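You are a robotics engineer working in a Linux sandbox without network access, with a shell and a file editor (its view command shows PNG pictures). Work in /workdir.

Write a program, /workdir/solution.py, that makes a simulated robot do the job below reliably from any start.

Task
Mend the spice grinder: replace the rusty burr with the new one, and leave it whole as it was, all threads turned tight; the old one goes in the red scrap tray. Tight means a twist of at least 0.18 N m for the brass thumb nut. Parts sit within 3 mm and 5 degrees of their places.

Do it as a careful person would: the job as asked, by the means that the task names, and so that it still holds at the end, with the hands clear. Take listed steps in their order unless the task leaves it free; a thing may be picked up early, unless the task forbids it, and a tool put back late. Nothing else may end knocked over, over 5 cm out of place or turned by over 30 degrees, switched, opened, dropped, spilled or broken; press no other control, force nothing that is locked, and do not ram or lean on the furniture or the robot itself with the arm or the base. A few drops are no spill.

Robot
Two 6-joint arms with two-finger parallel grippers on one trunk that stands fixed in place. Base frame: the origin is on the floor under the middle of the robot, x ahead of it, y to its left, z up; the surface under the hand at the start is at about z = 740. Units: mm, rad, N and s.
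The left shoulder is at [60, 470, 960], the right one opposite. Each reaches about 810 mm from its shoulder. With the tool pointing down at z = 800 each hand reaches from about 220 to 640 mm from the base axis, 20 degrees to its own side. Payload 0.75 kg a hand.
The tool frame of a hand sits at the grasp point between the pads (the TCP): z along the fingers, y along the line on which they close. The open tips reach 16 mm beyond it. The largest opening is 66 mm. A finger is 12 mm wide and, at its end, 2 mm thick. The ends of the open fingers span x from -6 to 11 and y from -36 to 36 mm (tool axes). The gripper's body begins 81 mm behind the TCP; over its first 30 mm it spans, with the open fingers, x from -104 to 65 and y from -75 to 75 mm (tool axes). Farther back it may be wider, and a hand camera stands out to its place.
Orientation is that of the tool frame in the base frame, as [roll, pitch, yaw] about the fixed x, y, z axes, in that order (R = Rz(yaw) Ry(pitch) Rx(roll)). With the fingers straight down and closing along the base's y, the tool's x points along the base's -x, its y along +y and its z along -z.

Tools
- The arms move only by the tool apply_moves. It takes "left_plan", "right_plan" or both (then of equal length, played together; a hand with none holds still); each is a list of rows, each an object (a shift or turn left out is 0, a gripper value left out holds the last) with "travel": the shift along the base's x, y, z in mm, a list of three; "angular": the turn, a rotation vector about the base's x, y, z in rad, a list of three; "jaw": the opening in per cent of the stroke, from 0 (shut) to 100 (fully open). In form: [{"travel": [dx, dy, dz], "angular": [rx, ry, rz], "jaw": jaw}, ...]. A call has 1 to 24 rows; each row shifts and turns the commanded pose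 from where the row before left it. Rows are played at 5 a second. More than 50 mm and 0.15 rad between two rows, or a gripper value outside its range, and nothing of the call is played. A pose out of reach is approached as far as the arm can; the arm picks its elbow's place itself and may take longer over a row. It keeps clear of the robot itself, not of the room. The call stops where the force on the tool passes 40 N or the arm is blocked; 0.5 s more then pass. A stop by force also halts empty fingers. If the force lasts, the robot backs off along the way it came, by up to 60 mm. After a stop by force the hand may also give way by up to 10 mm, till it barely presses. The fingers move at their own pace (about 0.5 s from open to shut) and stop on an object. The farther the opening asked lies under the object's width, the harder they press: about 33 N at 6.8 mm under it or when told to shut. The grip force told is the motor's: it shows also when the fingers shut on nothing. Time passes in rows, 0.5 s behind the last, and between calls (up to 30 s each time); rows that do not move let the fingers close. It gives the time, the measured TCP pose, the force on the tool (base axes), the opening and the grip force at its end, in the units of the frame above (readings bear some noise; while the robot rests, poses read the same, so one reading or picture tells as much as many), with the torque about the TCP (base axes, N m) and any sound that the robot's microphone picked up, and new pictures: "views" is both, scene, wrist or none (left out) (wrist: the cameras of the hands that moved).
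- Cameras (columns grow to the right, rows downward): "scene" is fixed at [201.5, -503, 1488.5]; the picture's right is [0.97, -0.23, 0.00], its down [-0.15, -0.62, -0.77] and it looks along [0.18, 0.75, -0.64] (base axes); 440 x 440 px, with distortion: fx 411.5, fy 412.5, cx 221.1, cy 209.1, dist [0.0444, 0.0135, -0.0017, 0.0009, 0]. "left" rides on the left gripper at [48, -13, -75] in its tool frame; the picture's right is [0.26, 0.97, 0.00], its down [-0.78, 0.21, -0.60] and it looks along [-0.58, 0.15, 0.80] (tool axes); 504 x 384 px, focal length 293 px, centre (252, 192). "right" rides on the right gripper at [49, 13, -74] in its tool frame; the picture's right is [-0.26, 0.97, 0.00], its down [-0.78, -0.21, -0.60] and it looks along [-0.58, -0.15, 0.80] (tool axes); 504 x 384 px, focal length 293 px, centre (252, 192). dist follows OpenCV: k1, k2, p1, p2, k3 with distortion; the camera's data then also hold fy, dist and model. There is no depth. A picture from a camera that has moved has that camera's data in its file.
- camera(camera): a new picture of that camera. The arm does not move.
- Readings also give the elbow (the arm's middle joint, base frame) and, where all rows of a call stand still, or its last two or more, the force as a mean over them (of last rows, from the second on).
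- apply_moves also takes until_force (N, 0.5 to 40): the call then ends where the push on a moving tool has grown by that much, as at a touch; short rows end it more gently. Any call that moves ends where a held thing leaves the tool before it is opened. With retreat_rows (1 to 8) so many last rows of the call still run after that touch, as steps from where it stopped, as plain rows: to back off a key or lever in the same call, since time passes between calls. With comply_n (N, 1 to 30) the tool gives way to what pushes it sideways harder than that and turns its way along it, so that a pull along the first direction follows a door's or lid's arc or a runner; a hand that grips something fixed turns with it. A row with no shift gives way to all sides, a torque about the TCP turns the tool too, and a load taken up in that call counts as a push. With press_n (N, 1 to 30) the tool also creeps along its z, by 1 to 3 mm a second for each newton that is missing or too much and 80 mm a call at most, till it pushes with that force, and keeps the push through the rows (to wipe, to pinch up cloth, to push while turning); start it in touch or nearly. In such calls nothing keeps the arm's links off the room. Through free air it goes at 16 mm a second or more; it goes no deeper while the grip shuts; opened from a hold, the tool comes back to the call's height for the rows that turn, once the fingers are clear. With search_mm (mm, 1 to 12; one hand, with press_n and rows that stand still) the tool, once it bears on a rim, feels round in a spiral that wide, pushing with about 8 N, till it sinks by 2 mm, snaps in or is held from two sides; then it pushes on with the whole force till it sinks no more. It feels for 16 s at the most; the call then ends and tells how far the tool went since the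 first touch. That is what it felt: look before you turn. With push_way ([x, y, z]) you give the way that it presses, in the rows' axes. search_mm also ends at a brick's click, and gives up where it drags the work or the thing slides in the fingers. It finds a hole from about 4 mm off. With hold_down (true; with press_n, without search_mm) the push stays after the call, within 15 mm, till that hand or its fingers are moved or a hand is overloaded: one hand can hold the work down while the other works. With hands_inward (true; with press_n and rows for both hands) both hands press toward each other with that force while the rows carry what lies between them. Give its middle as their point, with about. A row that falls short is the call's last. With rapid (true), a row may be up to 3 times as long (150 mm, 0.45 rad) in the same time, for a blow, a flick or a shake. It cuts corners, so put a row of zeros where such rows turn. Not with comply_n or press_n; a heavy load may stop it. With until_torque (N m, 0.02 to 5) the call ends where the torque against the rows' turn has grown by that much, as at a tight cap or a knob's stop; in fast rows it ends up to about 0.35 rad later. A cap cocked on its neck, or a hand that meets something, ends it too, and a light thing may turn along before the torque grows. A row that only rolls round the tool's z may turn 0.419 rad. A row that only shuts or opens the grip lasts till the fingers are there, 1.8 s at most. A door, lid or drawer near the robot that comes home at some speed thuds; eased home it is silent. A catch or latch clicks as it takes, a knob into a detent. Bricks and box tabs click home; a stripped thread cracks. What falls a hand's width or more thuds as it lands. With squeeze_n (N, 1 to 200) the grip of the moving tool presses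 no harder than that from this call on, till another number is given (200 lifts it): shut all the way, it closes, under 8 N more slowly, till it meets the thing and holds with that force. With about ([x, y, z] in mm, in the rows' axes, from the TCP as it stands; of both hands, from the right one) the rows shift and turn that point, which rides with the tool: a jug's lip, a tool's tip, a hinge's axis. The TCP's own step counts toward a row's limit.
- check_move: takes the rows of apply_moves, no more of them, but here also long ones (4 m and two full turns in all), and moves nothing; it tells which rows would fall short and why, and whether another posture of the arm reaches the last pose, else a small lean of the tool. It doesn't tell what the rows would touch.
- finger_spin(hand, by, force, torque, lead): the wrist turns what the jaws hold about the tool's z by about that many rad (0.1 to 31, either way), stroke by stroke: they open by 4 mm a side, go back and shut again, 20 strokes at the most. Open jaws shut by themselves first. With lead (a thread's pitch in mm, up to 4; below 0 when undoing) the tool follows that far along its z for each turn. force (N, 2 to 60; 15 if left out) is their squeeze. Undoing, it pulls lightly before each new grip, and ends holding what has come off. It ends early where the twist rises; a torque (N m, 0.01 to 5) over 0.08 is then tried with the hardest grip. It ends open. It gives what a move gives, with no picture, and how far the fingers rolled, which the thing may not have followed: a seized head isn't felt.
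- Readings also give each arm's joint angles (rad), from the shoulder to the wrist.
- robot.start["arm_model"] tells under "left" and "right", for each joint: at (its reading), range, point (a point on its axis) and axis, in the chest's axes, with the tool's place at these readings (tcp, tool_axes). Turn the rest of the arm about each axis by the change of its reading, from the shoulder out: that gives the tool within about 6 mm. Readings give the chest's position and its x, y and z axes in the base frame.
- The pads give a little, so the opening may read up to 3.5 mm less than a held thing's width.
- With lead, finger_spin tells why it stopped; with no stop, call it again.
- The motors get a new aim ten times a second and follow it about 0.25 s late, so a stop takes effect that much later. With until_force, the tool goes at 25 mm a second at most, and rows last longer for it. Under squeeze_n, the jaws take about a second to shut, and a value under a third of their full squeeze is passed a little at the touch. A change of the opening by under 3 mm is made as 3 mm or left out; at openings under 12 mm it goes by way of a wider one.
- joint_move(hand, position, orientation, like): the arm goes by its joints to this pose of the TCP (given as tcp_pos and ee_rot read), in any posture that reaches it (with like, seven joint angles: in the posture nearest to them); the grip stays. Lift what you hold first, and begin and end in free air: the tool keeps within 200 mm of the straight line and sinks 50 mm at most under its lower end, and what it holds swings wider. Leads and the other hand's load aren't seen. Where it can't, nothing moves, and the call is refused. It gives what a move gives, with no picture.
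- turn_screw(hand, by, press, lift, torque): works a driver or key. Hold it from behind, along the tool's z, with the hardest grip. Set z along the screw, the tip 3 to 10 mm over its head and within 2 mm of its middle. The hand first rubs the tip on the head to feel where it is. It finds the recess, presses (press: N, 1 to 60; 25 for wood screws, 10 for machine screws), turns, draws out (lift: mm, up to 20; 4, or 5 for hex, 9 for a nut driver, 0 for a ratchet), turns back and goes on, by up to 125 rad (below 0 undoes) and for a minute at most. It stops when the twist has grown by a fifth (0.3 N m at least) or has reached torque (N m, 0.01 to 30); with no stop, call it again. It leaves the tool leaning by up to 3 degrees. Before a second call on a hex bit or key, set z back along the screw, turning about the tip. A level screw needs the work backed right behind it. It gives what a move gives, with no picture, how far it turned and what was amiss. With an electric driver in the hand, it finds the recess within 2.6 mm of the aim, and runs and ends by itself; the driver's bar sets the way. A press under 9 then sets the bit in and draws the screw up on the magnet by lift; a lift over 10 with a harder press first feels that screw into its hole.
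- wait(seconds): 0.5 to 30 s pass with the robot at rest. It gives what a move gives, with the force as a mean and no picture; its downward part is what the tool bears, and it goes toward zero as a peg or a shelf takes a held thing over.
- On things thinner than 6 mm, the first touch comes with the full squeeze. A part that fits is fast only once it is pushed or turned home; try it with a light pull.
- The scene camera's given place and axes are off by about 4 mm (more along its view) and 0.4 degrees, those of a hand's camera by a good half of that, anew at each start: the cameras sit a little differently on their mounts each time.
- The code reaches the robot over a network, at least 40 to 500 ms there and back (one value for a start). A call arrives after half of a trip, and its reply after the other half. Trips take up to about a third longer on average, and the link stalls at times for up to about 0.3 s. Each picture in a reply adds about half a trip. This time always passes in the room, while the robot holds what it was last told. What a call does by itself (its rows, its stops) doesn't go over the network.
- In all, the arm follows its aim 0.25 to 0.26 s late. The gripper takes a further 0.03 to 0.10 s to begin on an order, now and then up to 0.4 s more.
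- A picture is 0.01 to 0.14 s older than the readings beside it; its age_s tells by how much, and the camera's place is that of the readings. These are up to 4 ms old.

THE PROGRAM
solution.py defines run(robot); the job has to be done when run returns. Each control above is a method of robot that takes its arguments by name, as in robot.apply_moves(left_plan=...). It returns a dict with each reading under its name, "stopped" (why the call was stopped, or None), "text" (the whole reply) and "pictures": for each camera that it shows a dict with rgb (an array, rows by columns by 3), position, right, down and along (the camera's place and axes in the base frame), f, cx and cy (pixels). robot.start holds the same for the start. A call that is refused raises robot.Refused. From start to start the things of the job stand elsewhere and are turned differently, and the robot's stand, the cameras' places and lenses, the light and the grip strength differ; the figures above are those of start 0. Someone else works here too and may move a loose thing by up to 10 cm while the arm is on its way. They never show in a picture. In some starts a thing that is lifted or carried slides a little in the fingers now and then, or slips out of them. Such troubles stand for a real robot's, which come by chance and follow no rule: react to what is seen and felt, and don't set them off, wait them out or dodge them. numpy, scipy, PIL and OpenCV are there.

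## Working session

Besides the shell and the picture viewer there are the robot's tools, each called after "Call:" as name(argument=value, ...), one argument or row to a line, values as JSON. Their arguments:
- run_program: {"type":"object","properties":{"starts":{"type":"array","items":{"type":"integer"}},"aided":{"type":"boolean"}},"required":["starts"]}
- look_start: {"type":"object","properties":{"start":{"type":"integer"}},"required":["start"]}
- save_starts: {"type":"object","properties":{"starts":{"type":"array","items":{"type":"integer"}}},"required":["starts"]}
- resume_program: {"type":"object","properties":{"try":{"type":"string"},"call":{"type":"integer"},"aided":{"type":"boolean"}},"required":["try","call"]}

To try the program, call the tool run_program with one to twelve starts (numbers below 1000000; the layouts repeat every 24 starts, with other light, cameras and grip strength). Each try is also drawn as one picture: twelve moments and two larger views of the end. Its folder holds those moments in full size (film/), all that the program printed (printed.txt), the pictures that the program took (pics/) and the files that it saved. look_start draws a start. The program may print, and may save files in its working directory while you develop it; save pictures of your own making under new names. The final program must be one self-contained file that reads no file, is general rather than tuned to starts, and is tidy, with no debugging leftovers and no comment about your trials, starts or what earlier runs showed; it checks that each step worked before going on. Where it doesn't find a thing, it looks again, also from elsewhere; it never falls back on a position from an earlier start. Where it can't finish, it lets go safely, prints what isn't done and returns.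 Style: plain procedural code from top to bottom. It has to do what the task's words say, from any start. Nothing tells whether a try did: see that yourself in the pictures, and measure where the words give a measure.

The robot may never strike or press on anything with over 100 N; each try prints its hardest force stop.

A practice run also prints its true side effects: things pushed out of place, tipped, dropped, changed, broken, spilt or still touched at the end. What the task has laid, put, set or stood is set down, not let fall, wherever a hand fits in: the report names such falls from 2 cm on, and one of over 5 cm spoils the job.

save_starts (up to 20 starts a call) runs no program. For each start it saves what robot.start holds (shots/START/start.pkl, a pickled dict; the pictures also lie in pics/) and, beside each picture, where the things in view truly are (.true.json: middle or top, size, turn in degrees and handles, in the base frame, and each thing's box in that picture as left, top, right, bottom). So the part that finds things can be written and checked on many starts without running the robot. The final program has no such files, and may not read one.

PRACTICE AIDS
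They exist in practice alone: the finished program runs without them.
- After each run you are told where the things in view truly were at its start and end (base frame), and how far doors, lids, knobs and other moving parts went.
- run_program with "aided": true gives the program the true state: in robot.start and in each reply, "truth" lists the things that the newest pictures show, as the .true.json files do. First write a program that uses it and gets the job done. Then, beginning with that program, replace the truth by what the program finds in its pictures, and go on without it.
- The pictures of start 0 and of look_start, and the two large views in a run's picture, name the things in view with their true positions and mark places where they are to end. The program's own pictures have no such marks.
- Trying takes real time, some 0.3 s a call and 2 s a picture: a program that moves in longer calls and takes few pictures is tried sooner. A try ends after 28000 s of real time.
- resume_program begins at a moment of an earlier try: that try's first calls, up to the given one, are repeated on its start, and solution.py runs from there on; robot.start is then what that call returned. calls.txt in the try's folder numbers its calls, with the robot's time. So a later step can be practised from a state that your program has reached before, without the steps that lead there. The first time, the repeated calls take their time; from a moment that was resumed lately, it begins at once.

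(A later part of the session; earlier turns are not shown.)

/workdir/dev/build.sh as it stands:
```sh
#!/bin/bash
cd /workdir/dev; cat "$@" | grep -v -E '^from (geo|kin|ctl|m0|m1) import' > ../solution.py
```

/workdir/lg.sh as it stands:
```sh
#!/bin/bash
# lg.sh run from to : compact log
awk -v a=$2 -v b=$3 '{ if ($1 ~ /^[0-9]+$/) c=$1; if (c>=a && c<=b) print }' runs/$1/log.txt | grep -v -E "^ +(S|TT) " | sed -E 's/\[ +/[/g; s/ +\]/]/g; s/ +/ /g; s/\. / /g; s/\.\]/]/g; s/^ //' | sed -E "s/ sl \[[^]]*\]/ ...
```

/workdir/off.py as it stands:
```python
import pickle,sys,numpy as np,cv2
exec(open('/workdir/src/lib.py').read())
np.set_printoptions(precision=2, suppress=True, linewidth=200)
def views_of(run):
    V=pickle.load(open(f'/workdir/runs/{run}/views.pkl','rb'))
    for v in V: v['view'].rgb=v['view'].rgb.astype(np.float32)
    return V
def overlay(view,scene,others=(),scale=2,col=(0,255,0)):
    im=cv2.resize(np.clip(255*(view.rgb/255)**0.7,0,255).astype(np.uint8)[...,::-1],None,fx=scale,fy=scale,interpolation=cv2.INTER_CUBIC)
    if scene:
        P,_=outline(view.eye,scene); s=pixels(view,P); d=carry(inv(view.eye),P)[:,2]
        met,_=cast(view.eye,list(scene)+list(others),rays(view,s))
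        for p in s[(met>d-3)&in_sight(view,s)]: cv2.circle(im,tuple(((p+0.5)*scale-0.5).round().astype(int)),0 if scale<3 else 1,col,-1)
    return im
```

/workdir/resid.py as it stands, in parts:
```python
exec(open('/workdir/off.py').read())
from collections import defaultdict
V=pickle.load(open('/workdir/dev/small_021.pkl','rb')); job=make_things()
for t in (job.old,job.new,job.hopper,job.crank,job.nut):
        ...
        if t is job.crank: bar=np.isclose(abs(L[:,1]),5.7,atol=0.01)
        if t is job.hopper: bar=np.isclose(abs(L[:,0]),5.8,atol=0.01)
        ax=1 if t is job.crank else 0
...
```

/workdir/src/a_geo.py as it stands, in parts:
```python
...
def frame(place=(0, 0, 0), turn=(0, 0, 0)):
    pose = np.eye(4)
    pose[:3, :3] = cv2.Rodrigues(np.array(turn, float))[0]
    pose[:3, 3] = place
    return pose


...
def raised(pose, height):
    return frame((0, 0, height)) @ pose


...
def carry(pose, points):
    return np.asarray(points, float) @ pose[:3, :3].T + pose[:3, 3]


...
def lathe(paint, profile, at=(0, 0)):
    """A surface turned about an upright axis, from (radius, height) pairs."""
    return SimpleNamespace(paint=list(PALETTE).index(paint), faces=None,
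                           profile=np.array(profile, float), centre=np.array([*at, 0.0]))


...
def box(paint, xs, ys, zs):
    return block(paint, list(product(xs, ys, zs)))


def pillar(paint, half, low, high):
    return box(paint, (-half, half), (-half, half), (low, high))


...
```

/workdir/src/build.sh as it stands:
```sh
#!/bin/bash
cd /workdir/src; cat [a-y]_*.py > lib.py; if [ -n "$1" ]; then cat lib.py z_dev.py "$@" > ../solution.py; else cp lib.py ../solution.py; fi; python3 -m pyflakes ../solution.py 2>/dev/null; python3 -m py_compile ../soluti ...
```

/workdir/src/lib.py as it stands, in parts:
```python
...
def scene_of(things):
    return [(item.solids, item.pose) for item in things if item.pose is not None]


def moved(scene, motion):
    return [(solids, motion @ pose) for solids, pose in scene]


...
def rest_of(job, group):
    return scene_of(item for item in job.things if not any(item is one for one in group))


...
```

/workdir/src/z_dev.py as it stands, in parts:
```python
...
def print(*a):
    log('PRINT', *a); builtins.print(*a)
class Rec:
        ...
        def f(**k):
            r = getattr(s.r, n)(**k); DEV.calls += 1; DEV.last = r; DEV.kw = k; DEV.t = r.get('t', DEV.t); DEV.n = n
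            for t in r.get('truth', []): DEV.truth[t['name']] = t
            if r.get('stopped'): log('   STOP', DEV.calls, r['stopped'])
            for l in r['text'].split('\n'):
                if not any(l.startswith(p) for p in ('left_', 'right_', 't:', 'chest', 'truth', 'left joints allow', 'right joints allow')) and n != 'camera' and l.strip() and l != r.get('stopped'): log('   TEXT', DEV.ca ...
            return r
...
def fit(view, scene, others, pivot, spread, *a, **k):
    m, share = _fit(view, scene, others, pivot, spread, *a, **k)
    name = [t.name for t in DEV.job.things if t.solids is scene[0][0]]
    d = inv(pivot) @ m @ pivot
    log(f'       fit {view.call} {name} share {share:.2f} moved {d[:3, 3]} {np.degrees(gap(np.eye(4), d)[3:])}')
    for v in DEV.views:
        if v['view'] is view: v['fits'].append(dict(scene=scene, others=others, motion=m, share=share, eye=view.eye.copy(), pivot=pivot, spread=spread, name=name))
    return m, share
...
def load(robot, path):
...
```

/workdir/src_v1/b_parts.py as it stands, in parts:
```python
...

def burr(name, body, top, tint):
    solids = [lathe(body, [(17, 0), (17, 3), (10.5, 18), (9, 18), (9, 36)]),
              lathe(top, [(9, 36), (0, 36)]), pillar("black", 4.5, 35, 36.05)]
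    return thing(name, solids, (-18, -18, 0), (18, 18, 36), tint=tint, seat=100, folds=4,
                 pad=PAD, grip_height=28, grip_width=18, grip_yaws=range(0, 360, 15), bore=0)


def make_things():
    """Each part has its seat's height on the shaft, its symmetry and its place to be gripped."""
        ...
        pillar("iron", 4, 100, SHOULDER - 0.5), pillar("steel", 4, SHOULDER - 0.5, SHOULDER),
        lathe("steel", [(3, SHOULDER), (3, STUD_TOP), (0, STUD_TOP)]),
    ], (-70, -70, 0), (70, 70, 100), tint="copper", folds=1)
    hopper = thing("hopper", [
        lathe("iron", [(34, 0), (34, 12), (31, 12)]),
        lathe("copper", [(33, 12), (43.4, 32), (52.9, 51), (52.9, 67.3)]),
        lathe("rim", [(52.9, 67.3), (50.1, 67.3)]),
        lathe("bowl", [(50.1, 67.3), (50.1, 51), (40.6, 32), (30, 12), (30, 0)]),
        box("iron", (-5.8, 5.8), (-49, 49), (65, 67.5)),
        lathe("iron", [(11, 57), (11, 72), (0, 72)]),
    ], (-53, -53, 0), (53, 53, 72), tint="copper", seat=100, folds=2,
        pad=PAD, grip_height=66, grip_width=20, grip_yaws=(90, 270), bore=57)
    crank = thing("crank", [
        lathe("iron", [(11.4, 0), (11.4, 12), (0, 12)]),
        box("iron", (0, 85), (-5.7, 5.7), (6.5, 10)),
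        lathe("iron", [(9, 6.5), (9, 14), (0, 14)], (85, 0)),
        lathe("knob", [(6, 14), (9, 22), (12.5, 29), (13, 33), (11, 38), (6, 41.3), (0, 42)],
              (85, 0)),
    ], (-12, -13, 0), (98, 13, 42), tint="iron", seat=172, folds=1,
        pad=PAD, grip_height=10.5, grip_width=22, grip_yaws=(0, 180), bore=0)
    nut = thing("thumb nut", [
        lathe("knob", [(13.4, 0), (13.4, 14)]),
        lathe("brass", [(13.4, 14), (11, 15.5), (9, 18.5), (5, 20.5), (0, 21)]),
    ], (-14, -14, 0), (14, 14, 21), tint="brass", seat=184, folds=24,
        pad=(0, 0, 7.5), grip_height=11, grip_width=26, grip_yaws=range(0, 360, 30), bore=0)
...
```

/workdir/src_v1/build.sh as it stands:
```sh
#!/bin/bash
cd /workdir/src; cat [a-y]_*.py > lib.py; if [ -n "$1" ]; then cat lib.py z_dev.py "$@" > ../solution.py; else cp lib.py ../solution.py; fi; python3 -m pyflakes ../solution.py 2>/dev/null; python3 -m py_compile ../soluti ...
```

View /tmp/ov.png

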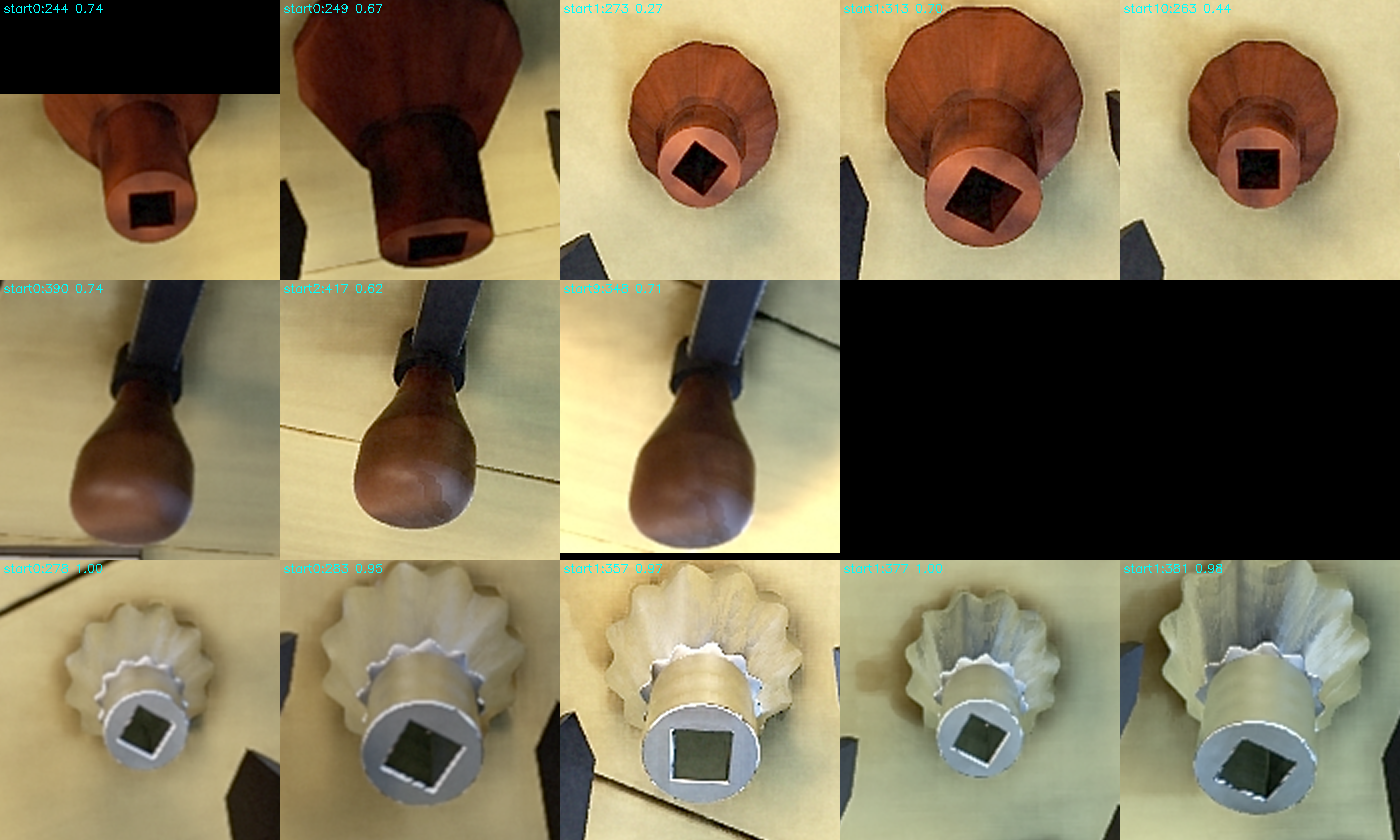

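```bash
cd /workdir/src; python3 - <<'EOF'
import re
s=open('b_parts.py').read()
s=s.replace('''def burr(name, body, top, tint):
    solids = [lathe(body, [(17, 0), (17, 3), (10.5, 18), (9, 18), (9, 36)]),
              lathe(top, [(9, 36), (0, 36)]), pillar("black", 4.5, 35, 36.05)]''','''def burr(name, body, top, tint):
    solids = [lathe(body, [(19.2, 0), (19.2, 3), (11.5, 18), (8.9, 18), (8.9, 36)]),
              lathe(top, [(8.9, 36), (0, 36)]), pillar("black", 4.5, 35, 36.05)]''')
s=s.replace('box("iron", (-5.8, 5.8), (-49, 49), (65, 67.5))','box("iron", (-6, 6), (-49, 49), (65, 67.5))')
s=s.replace('lathe("iron", [(11.4, 0), (11.4, 12), (0, 12)])','lathe("iron", [(11, 0), (11, 12), (0, 12)])')
s=s.replace('''        lathe("iron", [(9, 6.5), (9, 14), (0, 14)], (85, 0)),
        lathe("knob", [(6, 14), (9, 22), (12.5, 29), (13, 33), (11, 38), (6, 41.3), (0, 42)],''','''        lathe("iron", [(8.5, 6.5), (8.5, 12), (0, 12)], (85, 0)),
        lathe("knob", [(5.5, 12), (9.5, 22), (13, 29), (13.4, 35), (12.5, 39), (8, 42), (0, 43)],''')
open('b_parts.py','w').write(s)
EOF
./build.sh; cd ..; sed -i 's/np.isclose(abs(L\[:,0\]),5.8,atol=0.01)/np.isclose(abs(L[:,0]),6,atol=0.01)/' resid.py; python3 resid.py; python3 scale.py
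```

```text
rusty burr ring 19.2 0: n799 +0.03 iqr0.4; ring 19.2 3: n706 +0.34 iqr0.4; ring 11.5 18: n49 -0.51 iqr0.4; ring 8.9 36: n590 +0.01 iqr0.2; side 6: n77 +0.34 iqr0.4; side 12: n48 -0.31 iqr0.3; side 24: n59 +0.04 iqr0.1; side 30: n201 +0.07 iqr0.2; side 36: n683 -0.00 iqr0.3
new burr ring 8.9 36: n1945 -0.03 iqr0.2; side 30: n168 -0.17 iqr0.3; side 36: n1165 -0.10 iqr0.2
hopper bar 65: n433 +0.10 iqr0.4; bar 67.5: n480 +0.05 iqr0.3; ring 30 0: n347 +1.26 iqr4.1; ring 30 12: n54 -2.90 iqr0.8; ring 11 57: n313 -0.34 iqr0.6; ring 50.1 67.3: n1087 +0.54 iqr2.7; ring 11 72: n575 -0.08 iqr0.3; side 60: n90 +0.01 iqr1.1; side 66: n46 -0.48 iqr0.6
crank bar 6.5: n623 +0.07 iqr0.2; bar 10: n651 -0.39 iqr0.5; ring 11 0: n680 -0.09 iqr0.1; ring 8.5 6.5: n185 +0.66 iqr0.8; ring 8.5 12: n142 -0.17 iqr0.9; ring 5.5 12: n102 +1.28 iqr0.8; ring 11 12: n730 -0.06 iqr0.2; ring 9.5 22: n96 +0.22 iqr0.4; ring 13 29: n211 -0.03 iqr0.4; ring 13.4 35: n162 -0.43 iqr0.4; ring 12.5 39: n420 -0.33 iqr0.8; ring 8 42: n163 +0.27 iqr1.4; side 0: n83 -0.40 iqr0.3; side 6: n81 -0.02 iqr0.5; side 12: n84 +0.51 iqr0.7; side 18: n82 +0.14 iqr0.4; side 24: n110 +0.18 iqr0.3; side 30: n86 -0.35 iqr0.4; side 36: n58 -0.13 iqr0.6
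thumb nut ring 13.4 0: n649 +0.08 iqr0.6; ring 13.4 14: n1539 +0.10 iqr0.7
rusty burr  n 11 dist 82 dz   0.1 sd 0.6 share med 1.00 min 0.93
rusty burr  n 12 dist 141 dz   1.0 sd 10.7 share med 1.00 min 0.61
rusty burr  n  3 dist 176 dz   1.8 sd 0.6 share med 1.00 min 0.78
new burr    n 15 dist 91 dz  -0.7 sd 0.5 share med 0.99 min 0.95
new burr    n 15 dist 137 dz  -0.7 sd 0.9 share med 0.99 min 0.95
new burr    n 12 dist 207 dz  -2.6 sd 2.1 share med 0.99 min 0.90
hopper      n 21 dist 141 dz   1.2 sd 1.6 share med 0.58 min 0.43
hopper      n  1 dist 172 dz   0.1 sd 0.0 share med 0.59 min 0.59
crank       n 13 dist 92 dz  -0.5 sd 0.7 share med 0.86 min 0.78
crank       n 13 dist 141 dz  -0.6 sd 0.7 share med 0.91 min 0.86
thumb nut   n 12 dist 88 dz   1.3 sd 2.8 share med 0.72 min 0.40
thumb nut   n 13 dist 142 dz   1.9 sd 1.8 share med 0.84 min 0.53
scrap tray  n  1 dist 166 dz   0.0 sd 0.0 share med 0.67 min 0.67
scrap tray  n 23 dist 206 dz  -0.1 sd 2.4 share med 0.73 min 0.52
```

```bash
cd /workdir/src; python3 - <<'EOF'
s=open('b_parts.py').read()
s=s.replace('''        lathe("iron", [(8.5, 6.5), (8.5, 12), (0, 12)], (85, 0)),
        lathe("knob", [(5.5, 12), (9.5, 22), (13, 29), (13.4, 35), (12.5, 39), (8, 42), (0, 43)],''','''        lathe("iron", [(8.8, 6), (8.8, 11.5), (0, 11.5)], (85, 0)),
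        lathe("knob", [(6.3, 11.5), (9.7, 22), (13, 29), (13, 35), (12.2, 39), (8, 42), (0, 43)],''')
open('b_parts.py','w').write(s)
EOF
./build.sh; cd ..; cat > /tmp/c1.py <<'EOF'
exec(open('/workdir/off.py').read())
V=pickle.load(open('/workdir/dev/small_021.pkl','rb')); job=make_things()
ims=[]
t=job.hopper
n=0
for v in V:
    fs=[f for f in v['fits'] if f['name']==[t.name]]
    if not fs or v['things'][t.name][1]!='table' or fs[-1]['share']<0.27: continue
    n+=1
    if n not in (1,2,7,12,15,18): continue
    P=fs[-1]['motion']@fs[-1]['pose']
    view=SimpleNamespace(**vars(v['view'])); view.rgb=view.rgb.astype(np.float32); view.eye=v['eye']
    m,share=fit(view,[(t.solids,P)],[],frame(carry(P,(0,0,36))),(10,10,1,0.005,0.005,0.2))
    im=overlay(view,[(t.solids,m@P)],scale=1.3)
    cv2.putText(im,f"{v['run'][4:]}:{v['call']} {share:.2f}",(3,12),0,0.4,(255,255,0)); ims.append(im)
cv2.imwrite('/tmp/ov.png',np.vstack([np.hstack(ims[i:i+3]) for i in range(0,len(ims),3)]))
EOF
python3 /tmp/c1.py
```

```text
(no output)
```

View /tmp/ov.png

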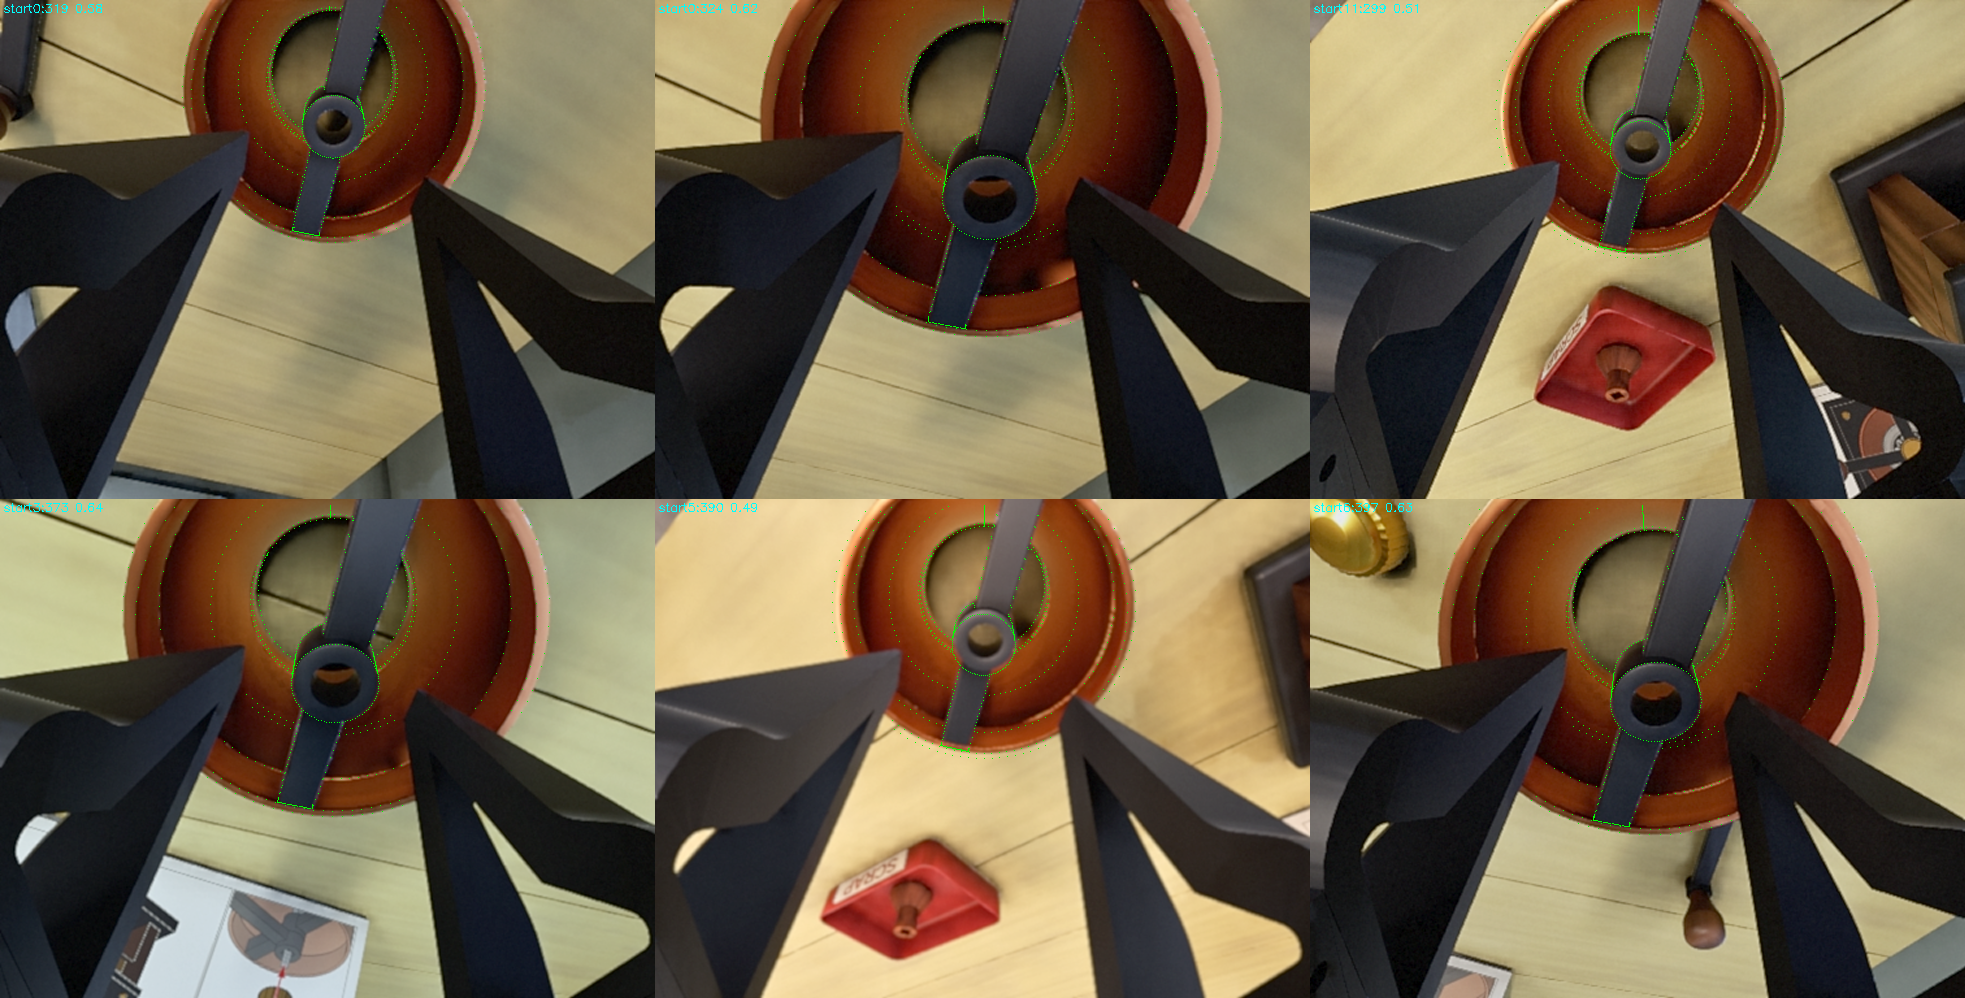

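```bash
cd /workdir; ls runs | tr '\n' ' '; grep -H -E "slipped|left the tool|^found|LOST" runs/*/log.txt runs/*/printed.txt 2>/dev/null | cut -c1-220 | sort -u | head -50
```

```text
002_start1 004_start0 005_start10 006_start10 007_start10 008_start10 008_start3 009_start10 010_start10 011_start10 012_start10 013_start0 013_start10 013_start38 014_start0 014_start1 014_start10 014_start11 014_start2 014_start3 014_start4 014_start5 014_start6 014_start7 014_start8 014_start9 015_start0 015_start1 015_start10 015_start3 016_start0 016_start1 016_start10 016_start3 017_start0 017_start1 017_start10 017_start3 018_start0 018_start1 018_start7 019_start0 019_start1 019_start10 019_start3 020_start10 021_start0 021_start1 021_start10 021_start11 021_start2 021_start3 021_start4 021_start5 021_start6 021_start7 021_start8 021_start9 runs/011_start10/printed.txt:   STOP stopped in row 15 (left hand): the held thing left the tool; the commanded pose is now the measured one
runs/016_start3/log.txt:   STOP 256 stopped in row 5 (left hand): the held thing left the tool; the commanded pose is now the measured one
runs/016_start3/log.txt:   STOP 395 stopped in row 13 (left hand): the held thing left the tool; the commanded pose is now the measured one
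runs/019_start0/log.txt:   STOP 148 stopped in row 9 (left hand): the held thing left the tool; the commanded pose is now the measured one
runs/019_start1/log.txt:   STOP 207 stopped in row 2 (left hand): the held thing left the tool; the commanded pose is now the measured one
runs/019_start3/log.txt:   STOP 149 stopped in row 5 (left hand): the held thing left the tool; the commanded pose is now the measured one
runs/021_start3/log.txt:   LOST at [ -5.8 106.3 252.7]
runs/021_start3/log.txt:   LOST at [ 20.1 171.3 241.2]
runs/021_start3/log.txt:   STOP 522 stopped in row 8 (left hand): the held thing left the tool; the commanded pose is now the measured one
runs/021_start3/log.txt:   STOP 553 stopped in row 12 (left hand): the held thing left the tool; the commanded pose is now the measured one
runs/021_start3/log.txt:PRINT the thumb nut slipped out of the fingers; trying again
runs/021_start3/printed.txt:found 536 thumb nut table [438.4 500.  740.1] [432.0, 502.0, 750.0] 0
runs/021_start3/printed.txt:found 567 thumb nut table [467.8 401.7 740.1] [456.0, 401.0, 750.0] 174
runs/021_start3/printed.txt:the thumb nut slipped out of the fingers; trying again
```

```bash
cd /workdir; grep -n -E "==|LOST|PRINT" runs/021_start3/log.txt | head -40; python3 - <<'EOF'
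exec(open('/workdir/off.py').read())
V=views_of('021_start3')
for v in V:
    t=[t for n,t in v['truth'].items() if 'nut' in n and 'centre' in t]
    if t and t[0]['tilt']>20: print(v['call'],t[0]['centre'],t[0]['tilt'],[(f['name'],round(f['share'],2)) for f in v['fits']])
print(t[0])
EOF
```

```text
83:== bearings: call 101 t 176.1 real 162 cpu 29
192:== done thumb nut: call 192 t 318.0 real 307 cpu 35
239:== done crank: call 221 t 357.4 real 336 cpu 36
283:== done hopper: call 246 t 392.1 real 367 cpu 37
366:== done rusty burr: call 308 t 477.6 real 430 cpu 40
446:== done new burr: call 360 t 551.8 real 494 cpu 43
541:== done hopper: call 427 t 632.3 real 570 cpu 46
634:PRINT the crank does not sit right True [-0.   0.   3.6  0.   0.   0. ]
635:== done crank: call 486 t 754.1 real 725 cpu 48
690:PRINT the thumb nut slipped out of the fingers; trying again
692:== lost thumb nut: call 523 t 794.8 real 751 cpu 49
710:   LOST at [ 20.1 171.3 241.2]
720:== found thumb nut: call 536 t 817.2 real 764 cpu 50
756:PRINT the thumb nut slipped out of the fingers; trying again
758:== lost thumb nut: call 554 t 836.6 real 778 cpu 50
776:   LOST at [ -5.8 106.3 252.7]
786:== found thumb nut: call 567 t 857.6 real 791 cpu 51
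822:== exception: call 567 t 857.6 real 791 cpu 51
557 [456.0, 401.0, 750.0] 174 []
560 [456.0, 401.0, 750.0] 174 []
564 [456.0, 401.0, 750.0] 174 []
567 [456.0, 401.0, 750.0] 174 [(['thumb nut'], np.float64(0.53))]
{'name': 'brass thumb nut', 'centre': [456.0, 401.0, 750.0], 'size': [26.0, 26.0, 21.0], 'yaw': -73.0, 'tilt': 174, 'foot_top_z': [738.0, 763.0]}
```

```bash
cd /workdir; for a in "016_start3 252 258" "016_start3 391 397" "019_start0 143 150" "019_start1 203 209" "019_start3 144 151" "021_start3 518 523" "021_start3 549 554"; do set -- $a; echo "## $a"; ./lg.sh $1 $2 $3 170 | grep -v fit; done
```

```text
## 016_start3 252 258
252 399.3 l nudge/settle [447.3 244.7 951] q5 -2.57 w 45.6 F [0.9 -1.2 -0.6] M [1 1 -3] 
253 400.5 l nudge/settle [447.2 245 951.1] q5 -2.56 w 45.6 F [-0.2 0.6 0.4] M [2 2 -4] 
254 401.7 l nudge/settle [446.9 244.7 953.6] q5 -2.56 w 45.6 F [-2.6 0.9 0] M [1 -2 -2] 
255 403.6 l set_jaw/close_on [448.2 245.1 953.7] q5 -2.56 w 25.4 F [-2.3 0.2 0] M [-3 3 4] 
STOP 256 stopped in row 5 (left hand): the held thing left the tool; the commanded pose is now the measured one
256 405.5 l roll/unscrew [455.2 260.9 955.6] q5 -0.74 w 0.0 F [-0.3 -0.2 -0.5] M [0 1 3] rel [-17.9 -4.4 193.2] [-1.5 2 -132]
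257 406.7 l unscrew/deliver [453.5 261.4 959.3] q5 -0.75 w 0.0 F [-0.3 -0.2 -1.7] M [-1 -5 -2] rel [-17.3 -6.4 196.9] [-2.2 1.7 -132.2]
258 407.8 l unscrew/deliver [455 260.1 956.3] q5 -0.75 w 0.0 F [0.6 -0.3 2.6] M [1 2 1] rel [-17.1 -4.1 193.9] [-1.4 1.7 -132.2]
## 016_start3 391 397
391 590.6 l draw_off/deliver [456.3 245.8 970.6] q5 -0.08 w 16.6 F [2.4 -0.9 -1.9] M [2 -3 -4] rel [-3.7 1.6 201] [0.2 0.1 0.6]
392 591.8 l draw_off/deliver [451.7 244.2 978.7] q5 -0.07 w 16.6 F [0 0.7 -1.8] M [-3 -5 -2] rel [0.2 -1.6 209.1] [-0 0.1 1.1]
393 592.6 l steady_look/sense_grip [451.7 244.1 979.1] q5 -0.07 w 16.6 F [0.8 0.4 -1.6] M [-1 -3 -3] rel [0.2 -1.5 209.5] [-0 0.1 1.1]
T rusty burr [-2.8 0.7 -4.5] yaw 0.6 tilt 3 vs 0.2
STOP 395 stopped in row 13 (left hand): the held thing left the tool; the commanded pose is now the measured one
TEXT 395 heard: thud
395 596.1 l travel/set_down [378 -4.5 842.7] q5 0.63 w 0.0 F [0.9 -1.6 -0.1] M [2 2 4] 
Traceback (most recent call last):
File "solution.py", line 1321, in dev_run
try: body(Rec(robot))
~~~~^^^^^^^^^^^^
File "solution.py", line 1353, in body
deliver(job, part, where)
~~~~~~~^^^^^^^^^^^^^^^^^^
File "solution.py", line 1346, in deliver
set_down(job, arm, parking_place(job, arm, taker), 'table')
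~~~~~~~~^^^^^^^^^^^^^^^^^^^^^^^^^^^^^^^^^^^^^^^^^^^^^^^^^^^
File "solution.py", line 1120, in set_down
travel(job, arm, raised(pose, 45) @ inv(arm.grip))
~~~~~~^^^^^^^^^^^^^^^^^^^^^^^^^^^^^^^^^^^^^^^^^^^^
File "solution.py", line 684, in travel
raise Trouble(f"the {arm.name} arm was stopped on its way")
<run_path>.Trouble: the left arm was stopped on its way

== exception: call 395 t 596.1 real 533 cpu 59
## 019_start0 143 150
143 257.1 l draw_off/deliver [359.4 91.3 960.1] q5 2.61 w 26.9 F [0.1 -0.5 -2.3] M [-3 1 -4] rel [-1.2 -0.8 204.4] [-0.8 0.4 70.2]
144 258.2 l draw_off/deliver [357.9 89.5 968.6] q5 2.61 w 26.9 F [1.1 -1 -1.7] M [1 -2 3] rel [1.4 -0.3 212.9] [0.1 -0.4 70.4]
145 259.1 l steady_look/sense_grip [357.9 89.4 968.9] q5 2.61 w 26.9 F [0.6 -0.2 -1.7] M [0 -3 5] rel [1.4 -0.3 213.2] [0.1 -0.4 70.4]
T brass thumb nut [3 -0.7 -5.8] yaw 143.8 tilt 1 vs 0.4
STOP 148 stopped in row 9 (left hand): the held thing left the tool; the commanded pose is now the measured one
TEXT 148 heard: thud
148 267.9 l travel/set_down [416.6 248.4 891.6] q5 -0.02 w 0.0 F [0.9 0.3 0.9] M [1 3 0] 
Traceback (most recent call last):
File "solution.py", line 1340, in dev_run
try: body(Rec(robot))
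~~~~^^^^^^^^^^^^
File "solution.py", line 1372, in body
deliver(job, part, where)
~~~~~~~^^^^^^^^^^^^^^^^^^
File "solution.py", line 1365, in deliver
set_down(job, arm, parking_place(job, arm, taker), 'table')
~~~~~~~~^^^^^^^^^^^^^^^^^^^^^^^^^^^^^^^^^^^^^^^^^^^^^^^^^^^
File "solution.py", line 1133, in set_down
travel(job, arm, raised(pose, 45) @ inv(arm.grip))
~~~~~~^^^^^^^^^^^^^^^^^^^^^^^^^^^^^^^^^^^^^^^^^^^^
File "solution.py", line 703, in travel
raise Trouble(f"the {arm.name} arm was stopped on its way")
<run_path>.Trouble: the left arm was stopped on its way

== exception: call 148 t 267.9 real 262 cpu 30
## 019_start1 203 209
203 419.4 l steady_look/sense_grip [423.3 39.3 913.1] q5 1.38 w 20.0 F [1.3 -1.2 0.2] M [1 1 5] rel [0.5 0 100.1] [-0 -0 -0]
T copper hopper [3.1 0.9 0.4] yaw -0.3 tilt 0 vs 0.1
== hold hopper: call 204 t 419.4 real 376 cpu 46
205 423.0 l draw_off/deliver [423.1 41.2 944] q5 1.36 w 5.2 F [0 2.8 -13.2] M [-24 -20 5] rel [-2.1 -0 131] [-0.4 0.6 0.6]
206 424.5 l draw_off/deliver [423.1 40.5 949.6] q5 1.34 w 5.5 F [-0.5 1.4 -20.7] M [-15 -8 -1] rel [-1.7 -0.5 136.6] [-0.5 0.8 0]
STOP 207 stopped in row 2 (left hand): the held thing left the tool; the commanded pose is now the measured one
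207 426.4 l draw_off/deliver [423 39.4 965] q5 1.35 w 0.0 F [-2.5 3.4 -0.9] M [-5 -1 0] rel [0.7 0.9 152] [1 -0.4 -0.2]
208 429.8 l draw_off/deliver [422.2 38.4 1023.1] q5 1.28 w 0.0 F [-1.4 3 -0.9] M [-2 -4 5] rel [2.6 -1.1 210.1] [0.4 -1.3 -0.3]
209 431.0 l steady_look/sense_grip [422.3 38.4 1023.1] q5 1.28 w 0.0 F [-1.7 2.5 -1.8] M [-3 -1 0] rel [2.7 -1 210.1] [0.4 -1.3 -0.3]
T copper hopper [2.6 1.5 -109.6] yaw -0.0 tilt 0 vs 1.3
## 019_start3 144 151
145 248.6 l draw_off/deliver [448.6 245.9 967.6] q5 2.61 w 26.6 F [0.2 -0.1 -1.7] M [-2 -1 -1] rel [0.5 -0.6 209.1] [-0.4 -0.3 61.1]
146 249.4 l steady_look/sense_grip [448.7 245.8 968.1] q5 2.61 w 26.6 F [-0.3 -0.2 -2.7] M [-4 -2 -4] rel [0.5 -0.5 209.6] [-0.4 -0.3 61.1]
T brass thumb nut [-5 -0.3 -0.3] yaw 150.8 tilt 1 vs 0.4
STOP 149 stopped in row 5 (left hand): the held thing left the tool; the commanded pose is now the measured one
TEXT 149 heard: thud
149 256.8 l travel/set_down [474.9 411.8 1010.4] q5 -0.02 w 0.0 F [3.2 0 0.4] M [5 5 2] 
Traceback (most recent call last):
File "solution.py", line 1340, in dev_run
try: body(Rec(robot))
~~~~^^^^^^^^^^^^
File "solution.py", line 1372, in body
deliver(job, part, where)
~~~~~~~^^^^^^^^^^^^^^^^^^
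File "solution.py", line 1365, in deliver
set_down(job, arm, parking_place(job, arm, taker), 'table')
~~~~~~~~^^^^^^^^^^^^^^^^^^^^^^^^^^^^^^^^^^^^^^^^^^^^^^^^^^^
File "solution.py", line 1133, in set_down
travel(job, arm, raised(pose, 45) @ inv(arm.grip))
~~~~~~^^^^^^^^^^^^^^^^^^^^^^^^^^^^^^^^^^^^^^^^^^^^
File "solution.py", line 703, in travel
raise Trouble(f"the {arm.name} arm was stopped on its way")
<run_path>.Trouble: the left arm was stopped on its way

== exception: call 149 t 256.8 real 235 cpu 29
## 021_start3 518 523
518 789.1 l set_jaw/close_on [476.3 414.8 757.8] q5 0.86 w 25.6 F [1.3 -0.3 -0.4] M [2 2 2] 
519 790.0 l steady_look/take [476.3 414.9 757.8] q5 0.86 w 25.6 F [0.9 -0.8 -0.3] M [-2 3 0] 
T brass thumb nut [0.5 0.4 0.3] tool [-0.7 -0 -0.3] yaw -96.0 tilt 0 vs 0.1
521 791.3 l take/deliver [475.1 416.1 785.6] q5 0.86 w 25.6 F [1.5 -0.2 -2] M [-1 -2 2] 
STOP 522 stopped in row 8 (left hand): the held thing left the tool; the commanded pose is now the measured one
TEXT 522 heard: thud
PRINT the thumb nut slipped out of the fingers; trying again
523 794.8 l set_jaw/back_off [470.3 415.6 999.5] q5 0.84 w 40.0 F [-0.2 -0.1 0.1] M [0 0 0] 
== lost thumb nut: call 523 t 794.8 real 751 cpu 49
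LOST at [20.1 171.3 241.2]
## 021_start3 549 554
549 830.2 l set_jaw/close_on [437.1 500.2 758] q5 -0.14 w 25.8 F [0.5 -0.5 5.5] M [-9 2 -2] 
550 831.0 l steady_look/take [437.1 500.2 758] q5 -0.14 w 25.8 F [0.4 0.3 7.1] M [-9 4 -4] 
T brass thumb nut [-0 0.4 0.4] tool [0 0.4 -0.4] yaw 10.2 tilt 0 vs 0.1
552 832.5 l take/deliver [431.7 499.8 781.1] q5 -0.14 w 25.8 F [1.1 -0.3 -2.1] M [0 1 1] 
STOP 553 stopped in row 12 (left hand): the held thing left the tool; the commanded pose is now the measured one
TEXT 553 heard: thud
PRINT the thumb nut slipped out of the fingers; trying again
554 836.6 l set_jaw/back_off [443.6 351.1 1010.3] q5 -0.08 w 40.0 F [1.4 0.5 0.2] M [4 5 3] 
== lost thumb nut: call 554 t 836.6 real 778 cpu 50
LOST at [-5.8 106.3 252.7]
```

```bash
cd /workdir; cat > inhand.py <<'EOF'
exec(open('/workdir/off.py').read())
V=pickle.load(open('/workdir/dev/small_021.pkl','rb')); job=make_things()
T={t.name:t for t in job.things}
def drop(view,t,others):
    pivot=frame(carry(t.pose,(0,0,t.grip_height)))
    tries=[]
    for d in (0,-6):
        m,share=fit(view,moved(scene_of([t]),frame((0,0,d))),others,raised(pivot,d),(0.3,0.3,4,0.005,0.005,0.02),(6,4,2))
        tries.append((share,m[2,3]+d+(carry(m,pivot[:3,3])-pivot[:3,3])[2]-m[2,3]))
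    return max(tries)
from collections import defaultdict
R=defaultdict(list); last=None
for v in V:
    if not v.get('held'): continue
    view=SimpleNamespace(**vars(v['view'])); view.rgb=view.rgb.astype(np.float32); view.eye=v['eye']
    for n,(p,pl) in v['things'].items(): T[n].pose=p; T[n].place=pl
    t=T[v['held']]; others=rest_of(job,[t]); P=t.pose
    out=[]
    for fake in (0,5.7):
        t.pose=raised(P,fake); out.append(drop(view,t,others))
    key=(v['run'],v['held'],v['grip'].round(3).tobytes())
    if key!=last: ref=(out[0][1],v['err'][2]); last=key; continue
    R[t.name].append((out[0][1]-ref[0],out[1][1]-ref[0]+5.7,v['err'][2]-ref[1],out[0][0],out[1][0],ref[0]))
    r=R[t.name][-1]
    if abs(r[0])>1.5 or abs(r[1])>1.5: print(v['run'],v['call'],t.name,np.array(r))
for n,r in R.items():
    r=np.array(r); print(n,len(r),'sd',r[:,:3].std(0),'share',np.percentile(r[:,3],[0,10,50]),np.percentile(r[:,4],[0,10,50]),'ref',r[:,5].mean().round(1),r[:,5].std().round(1))
EOF
python3 inhand.py
```

```text
021_start0 185 crank [ 0.54  8.8  -0.37  0.65  0.61 -7.79]
021_start0 209 hopper [-3.89 -3.9  -5.5   0.97  0.98 -0.38]
021_start0 264 rusty burr [-0.16  3.86  0.92  0.48  0.45  2.4 ]
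021_start0 331 hopper [ 0.72  4.26  0.57  0.76  0.73 -0.55]
021_start0 340 hopper [ 3.01  3.04  0.72  0.76  0.76 -0.55]
021_start0 445 thumb nut [ 1.47  1.52 -0.12  0.76  0.77 -0.18]
021_start1 172 thumb nut [ 1.75  1.75  0.29  0.89  0.89 -1.67]
021_start1 194 crank [-0.16  7.76 -0.3   0.67  0.54 -7.39]
021_start1 233 hopper [-2.51 -2.49 -3.08  0.95  0.95  0.15]
021_start10 186 crank [-0.4   8.83 -0.78  0.63  0.48 -7.4 ]
021_start10 345 hopper [ 0.47  2.89  0.88  0.76  0.72 -0.27]
021_start10 353 hopper [ 0.95  1.94  0.37  0.78  0.76 -0.27]
021_start10 463 thumb nut [1.76 1.7  0.84 0.59 0.61 0.42]
021_start11 173 crank [-0.16  8.36 -0.14  0.65  0.53 -7.26]
021_start11 314 hopper [ 0.04  2.65 -0.3   0.79  0.75 -0.74]
021_start11 419 thumb nut [0.21 1.81 0.07 0.58 0.54 0.33]
021_start2 166 thumb nut [ 2.14  2.18  0.7   0.86  0.86 -1.49]
021_start2 193 crank [-0.14  7.74 -0.47  0.74  0.52 -7.77]
021_start3 301 rusty burr [-0.32  1.96 -0.76  0.68  0.66 -0.48]
021_start3 393 hopper [ 2.61  2.77 -0.43  0.72  0.76 -0.05]
021_start3 402 hopper [ 2.71  3.3  -0.85  0.72  0.75 -0.05]
021_start3 411 hopper [ 0.18  2.99 -0.29  0.79  0.74 -0.05]
021_start3 421 hopper [ 0.9   1.77 -0.87  0.61  0.67 -0.05]
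021_start3 448 crank [ 4.79  4.96 -1.07  0.36  0.33 -0.03]
021_start3 457 crank [-0.58  4.07 -2.34  0.32  0.49 -0.03]
021_start3 465 crank [-1.57 12.35 -1.92  0.39  0.62 -0.03]
021_start3 468 crank [-10.91  11.68  -2.63   0.38   0.52  -0.03]
021_start3 472 crank [-9.1  13.05 -1.16  0.51  0.58 -0.03]
021_start3 476 crank [-9.72 13.   -1.26  0.48  0.64 -0.03]
021_start3 480 crank [-9.93 13.18 -1.42  0.45  0.68 -0.03]
021_start4 196 crank [-0.12  9.44 -2.04  0.67  0.53 -8.19]
021_start5 142 thumb nut [-1.82 -1.67 -0.23  0.87  0.89  2.3 ]
021_start5 182 crank [-0.07  7.61 -0.11  0.64  0.47 -7.87]
021_start5 408 hopper [ 0.14  1.99 -1.03  0.82  0.81  0.1 ]
021_start5 426 hopper [ 0.    2.26 -0.38  0.75  0.69  0.1 ]
021_start5 510 thumb nut [ 0.93  8.24  0.33  0.52  0.55 -0.12]
021_start5 513 thumb nut [ 1.41  7.01  0.81  0.65  0.72 -0.12]
021_start6 182 crank [-0.35  6.85  0.98  0.65  0.45 -6.81]
021_start6 264 rusty burr [-0.08  3.81  1.31  0.41  0.53  3.77]
021_start6 267 rusty burr [-0.04  3.51  1.62  0.38  0.46  3.77]
021_start6 381 new burr [ 2.23  3.77 -0.1   0.53  0.52 -2.56]
021_start7 164 thumb nut [ 2.17  2.34 -0.01  0.9   0.9  -3.24]
021_start7 188 crank [-0.22  6.13 -0.6   0.7   0.51 -6.78]
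021_start7 350 hopper [ 1.4   1.65  0.41  0.81  0.81 -0.12]
021_start7 359 hopper [ 1.47  1.69  0.71  0.84  0.83 -0.12]
021_start7 455 thumb nut [0.04 6.07 0.17 0.63 0.65 1.4 ]
021_start8 164 thumb nut [ 1.97  2.01 -0.48  0.88  0.85 -1.67]
021_start8 193 crank [-2.26 -2.04 -1.92  0.23  0.26  2.37]
021_start9 169 crank [-0.02  7.92  0.25  0.69  0.54 -7.86]
021_start9 221 rusty burr [ 1.53  1.53  0.94  0.88  0.88 -1.62]
021_start9 233 rusty burr [ 1.5   1.49  1.04  0.95  0.95 -1.62]
021_start9 310 hopper [ 0.37  1.57 -0.24  0.86  0.88 -0.25]
thumb nut 44 sd [0.94 1.93 0.53] share [0.52 0.59 0.69] [0.51 0.59 0.71] ref 0.6 1.3
crank 51 sd [2.78 4.56 1.01] share [0.23 0.45 0.83] [0.26 0.49 0.84] ref -1.4 3.3
hopper 50 sd [1.   1.36 1.05] share [0.61 0.73 0.82] [0.66 0.72 0.81] ref -0.2 0.4
rusty burr 29 sd [0.63 1.27 0.75] share [0.38 0.47 0.94] [0.45 0.54 0.94] ref 0.6 1.5
new burr 40 sd [0.57 0.75 0.53] share [0.53 0.69 0.75] [0.52 0.67 0.76] ref 0.9 1.1
```

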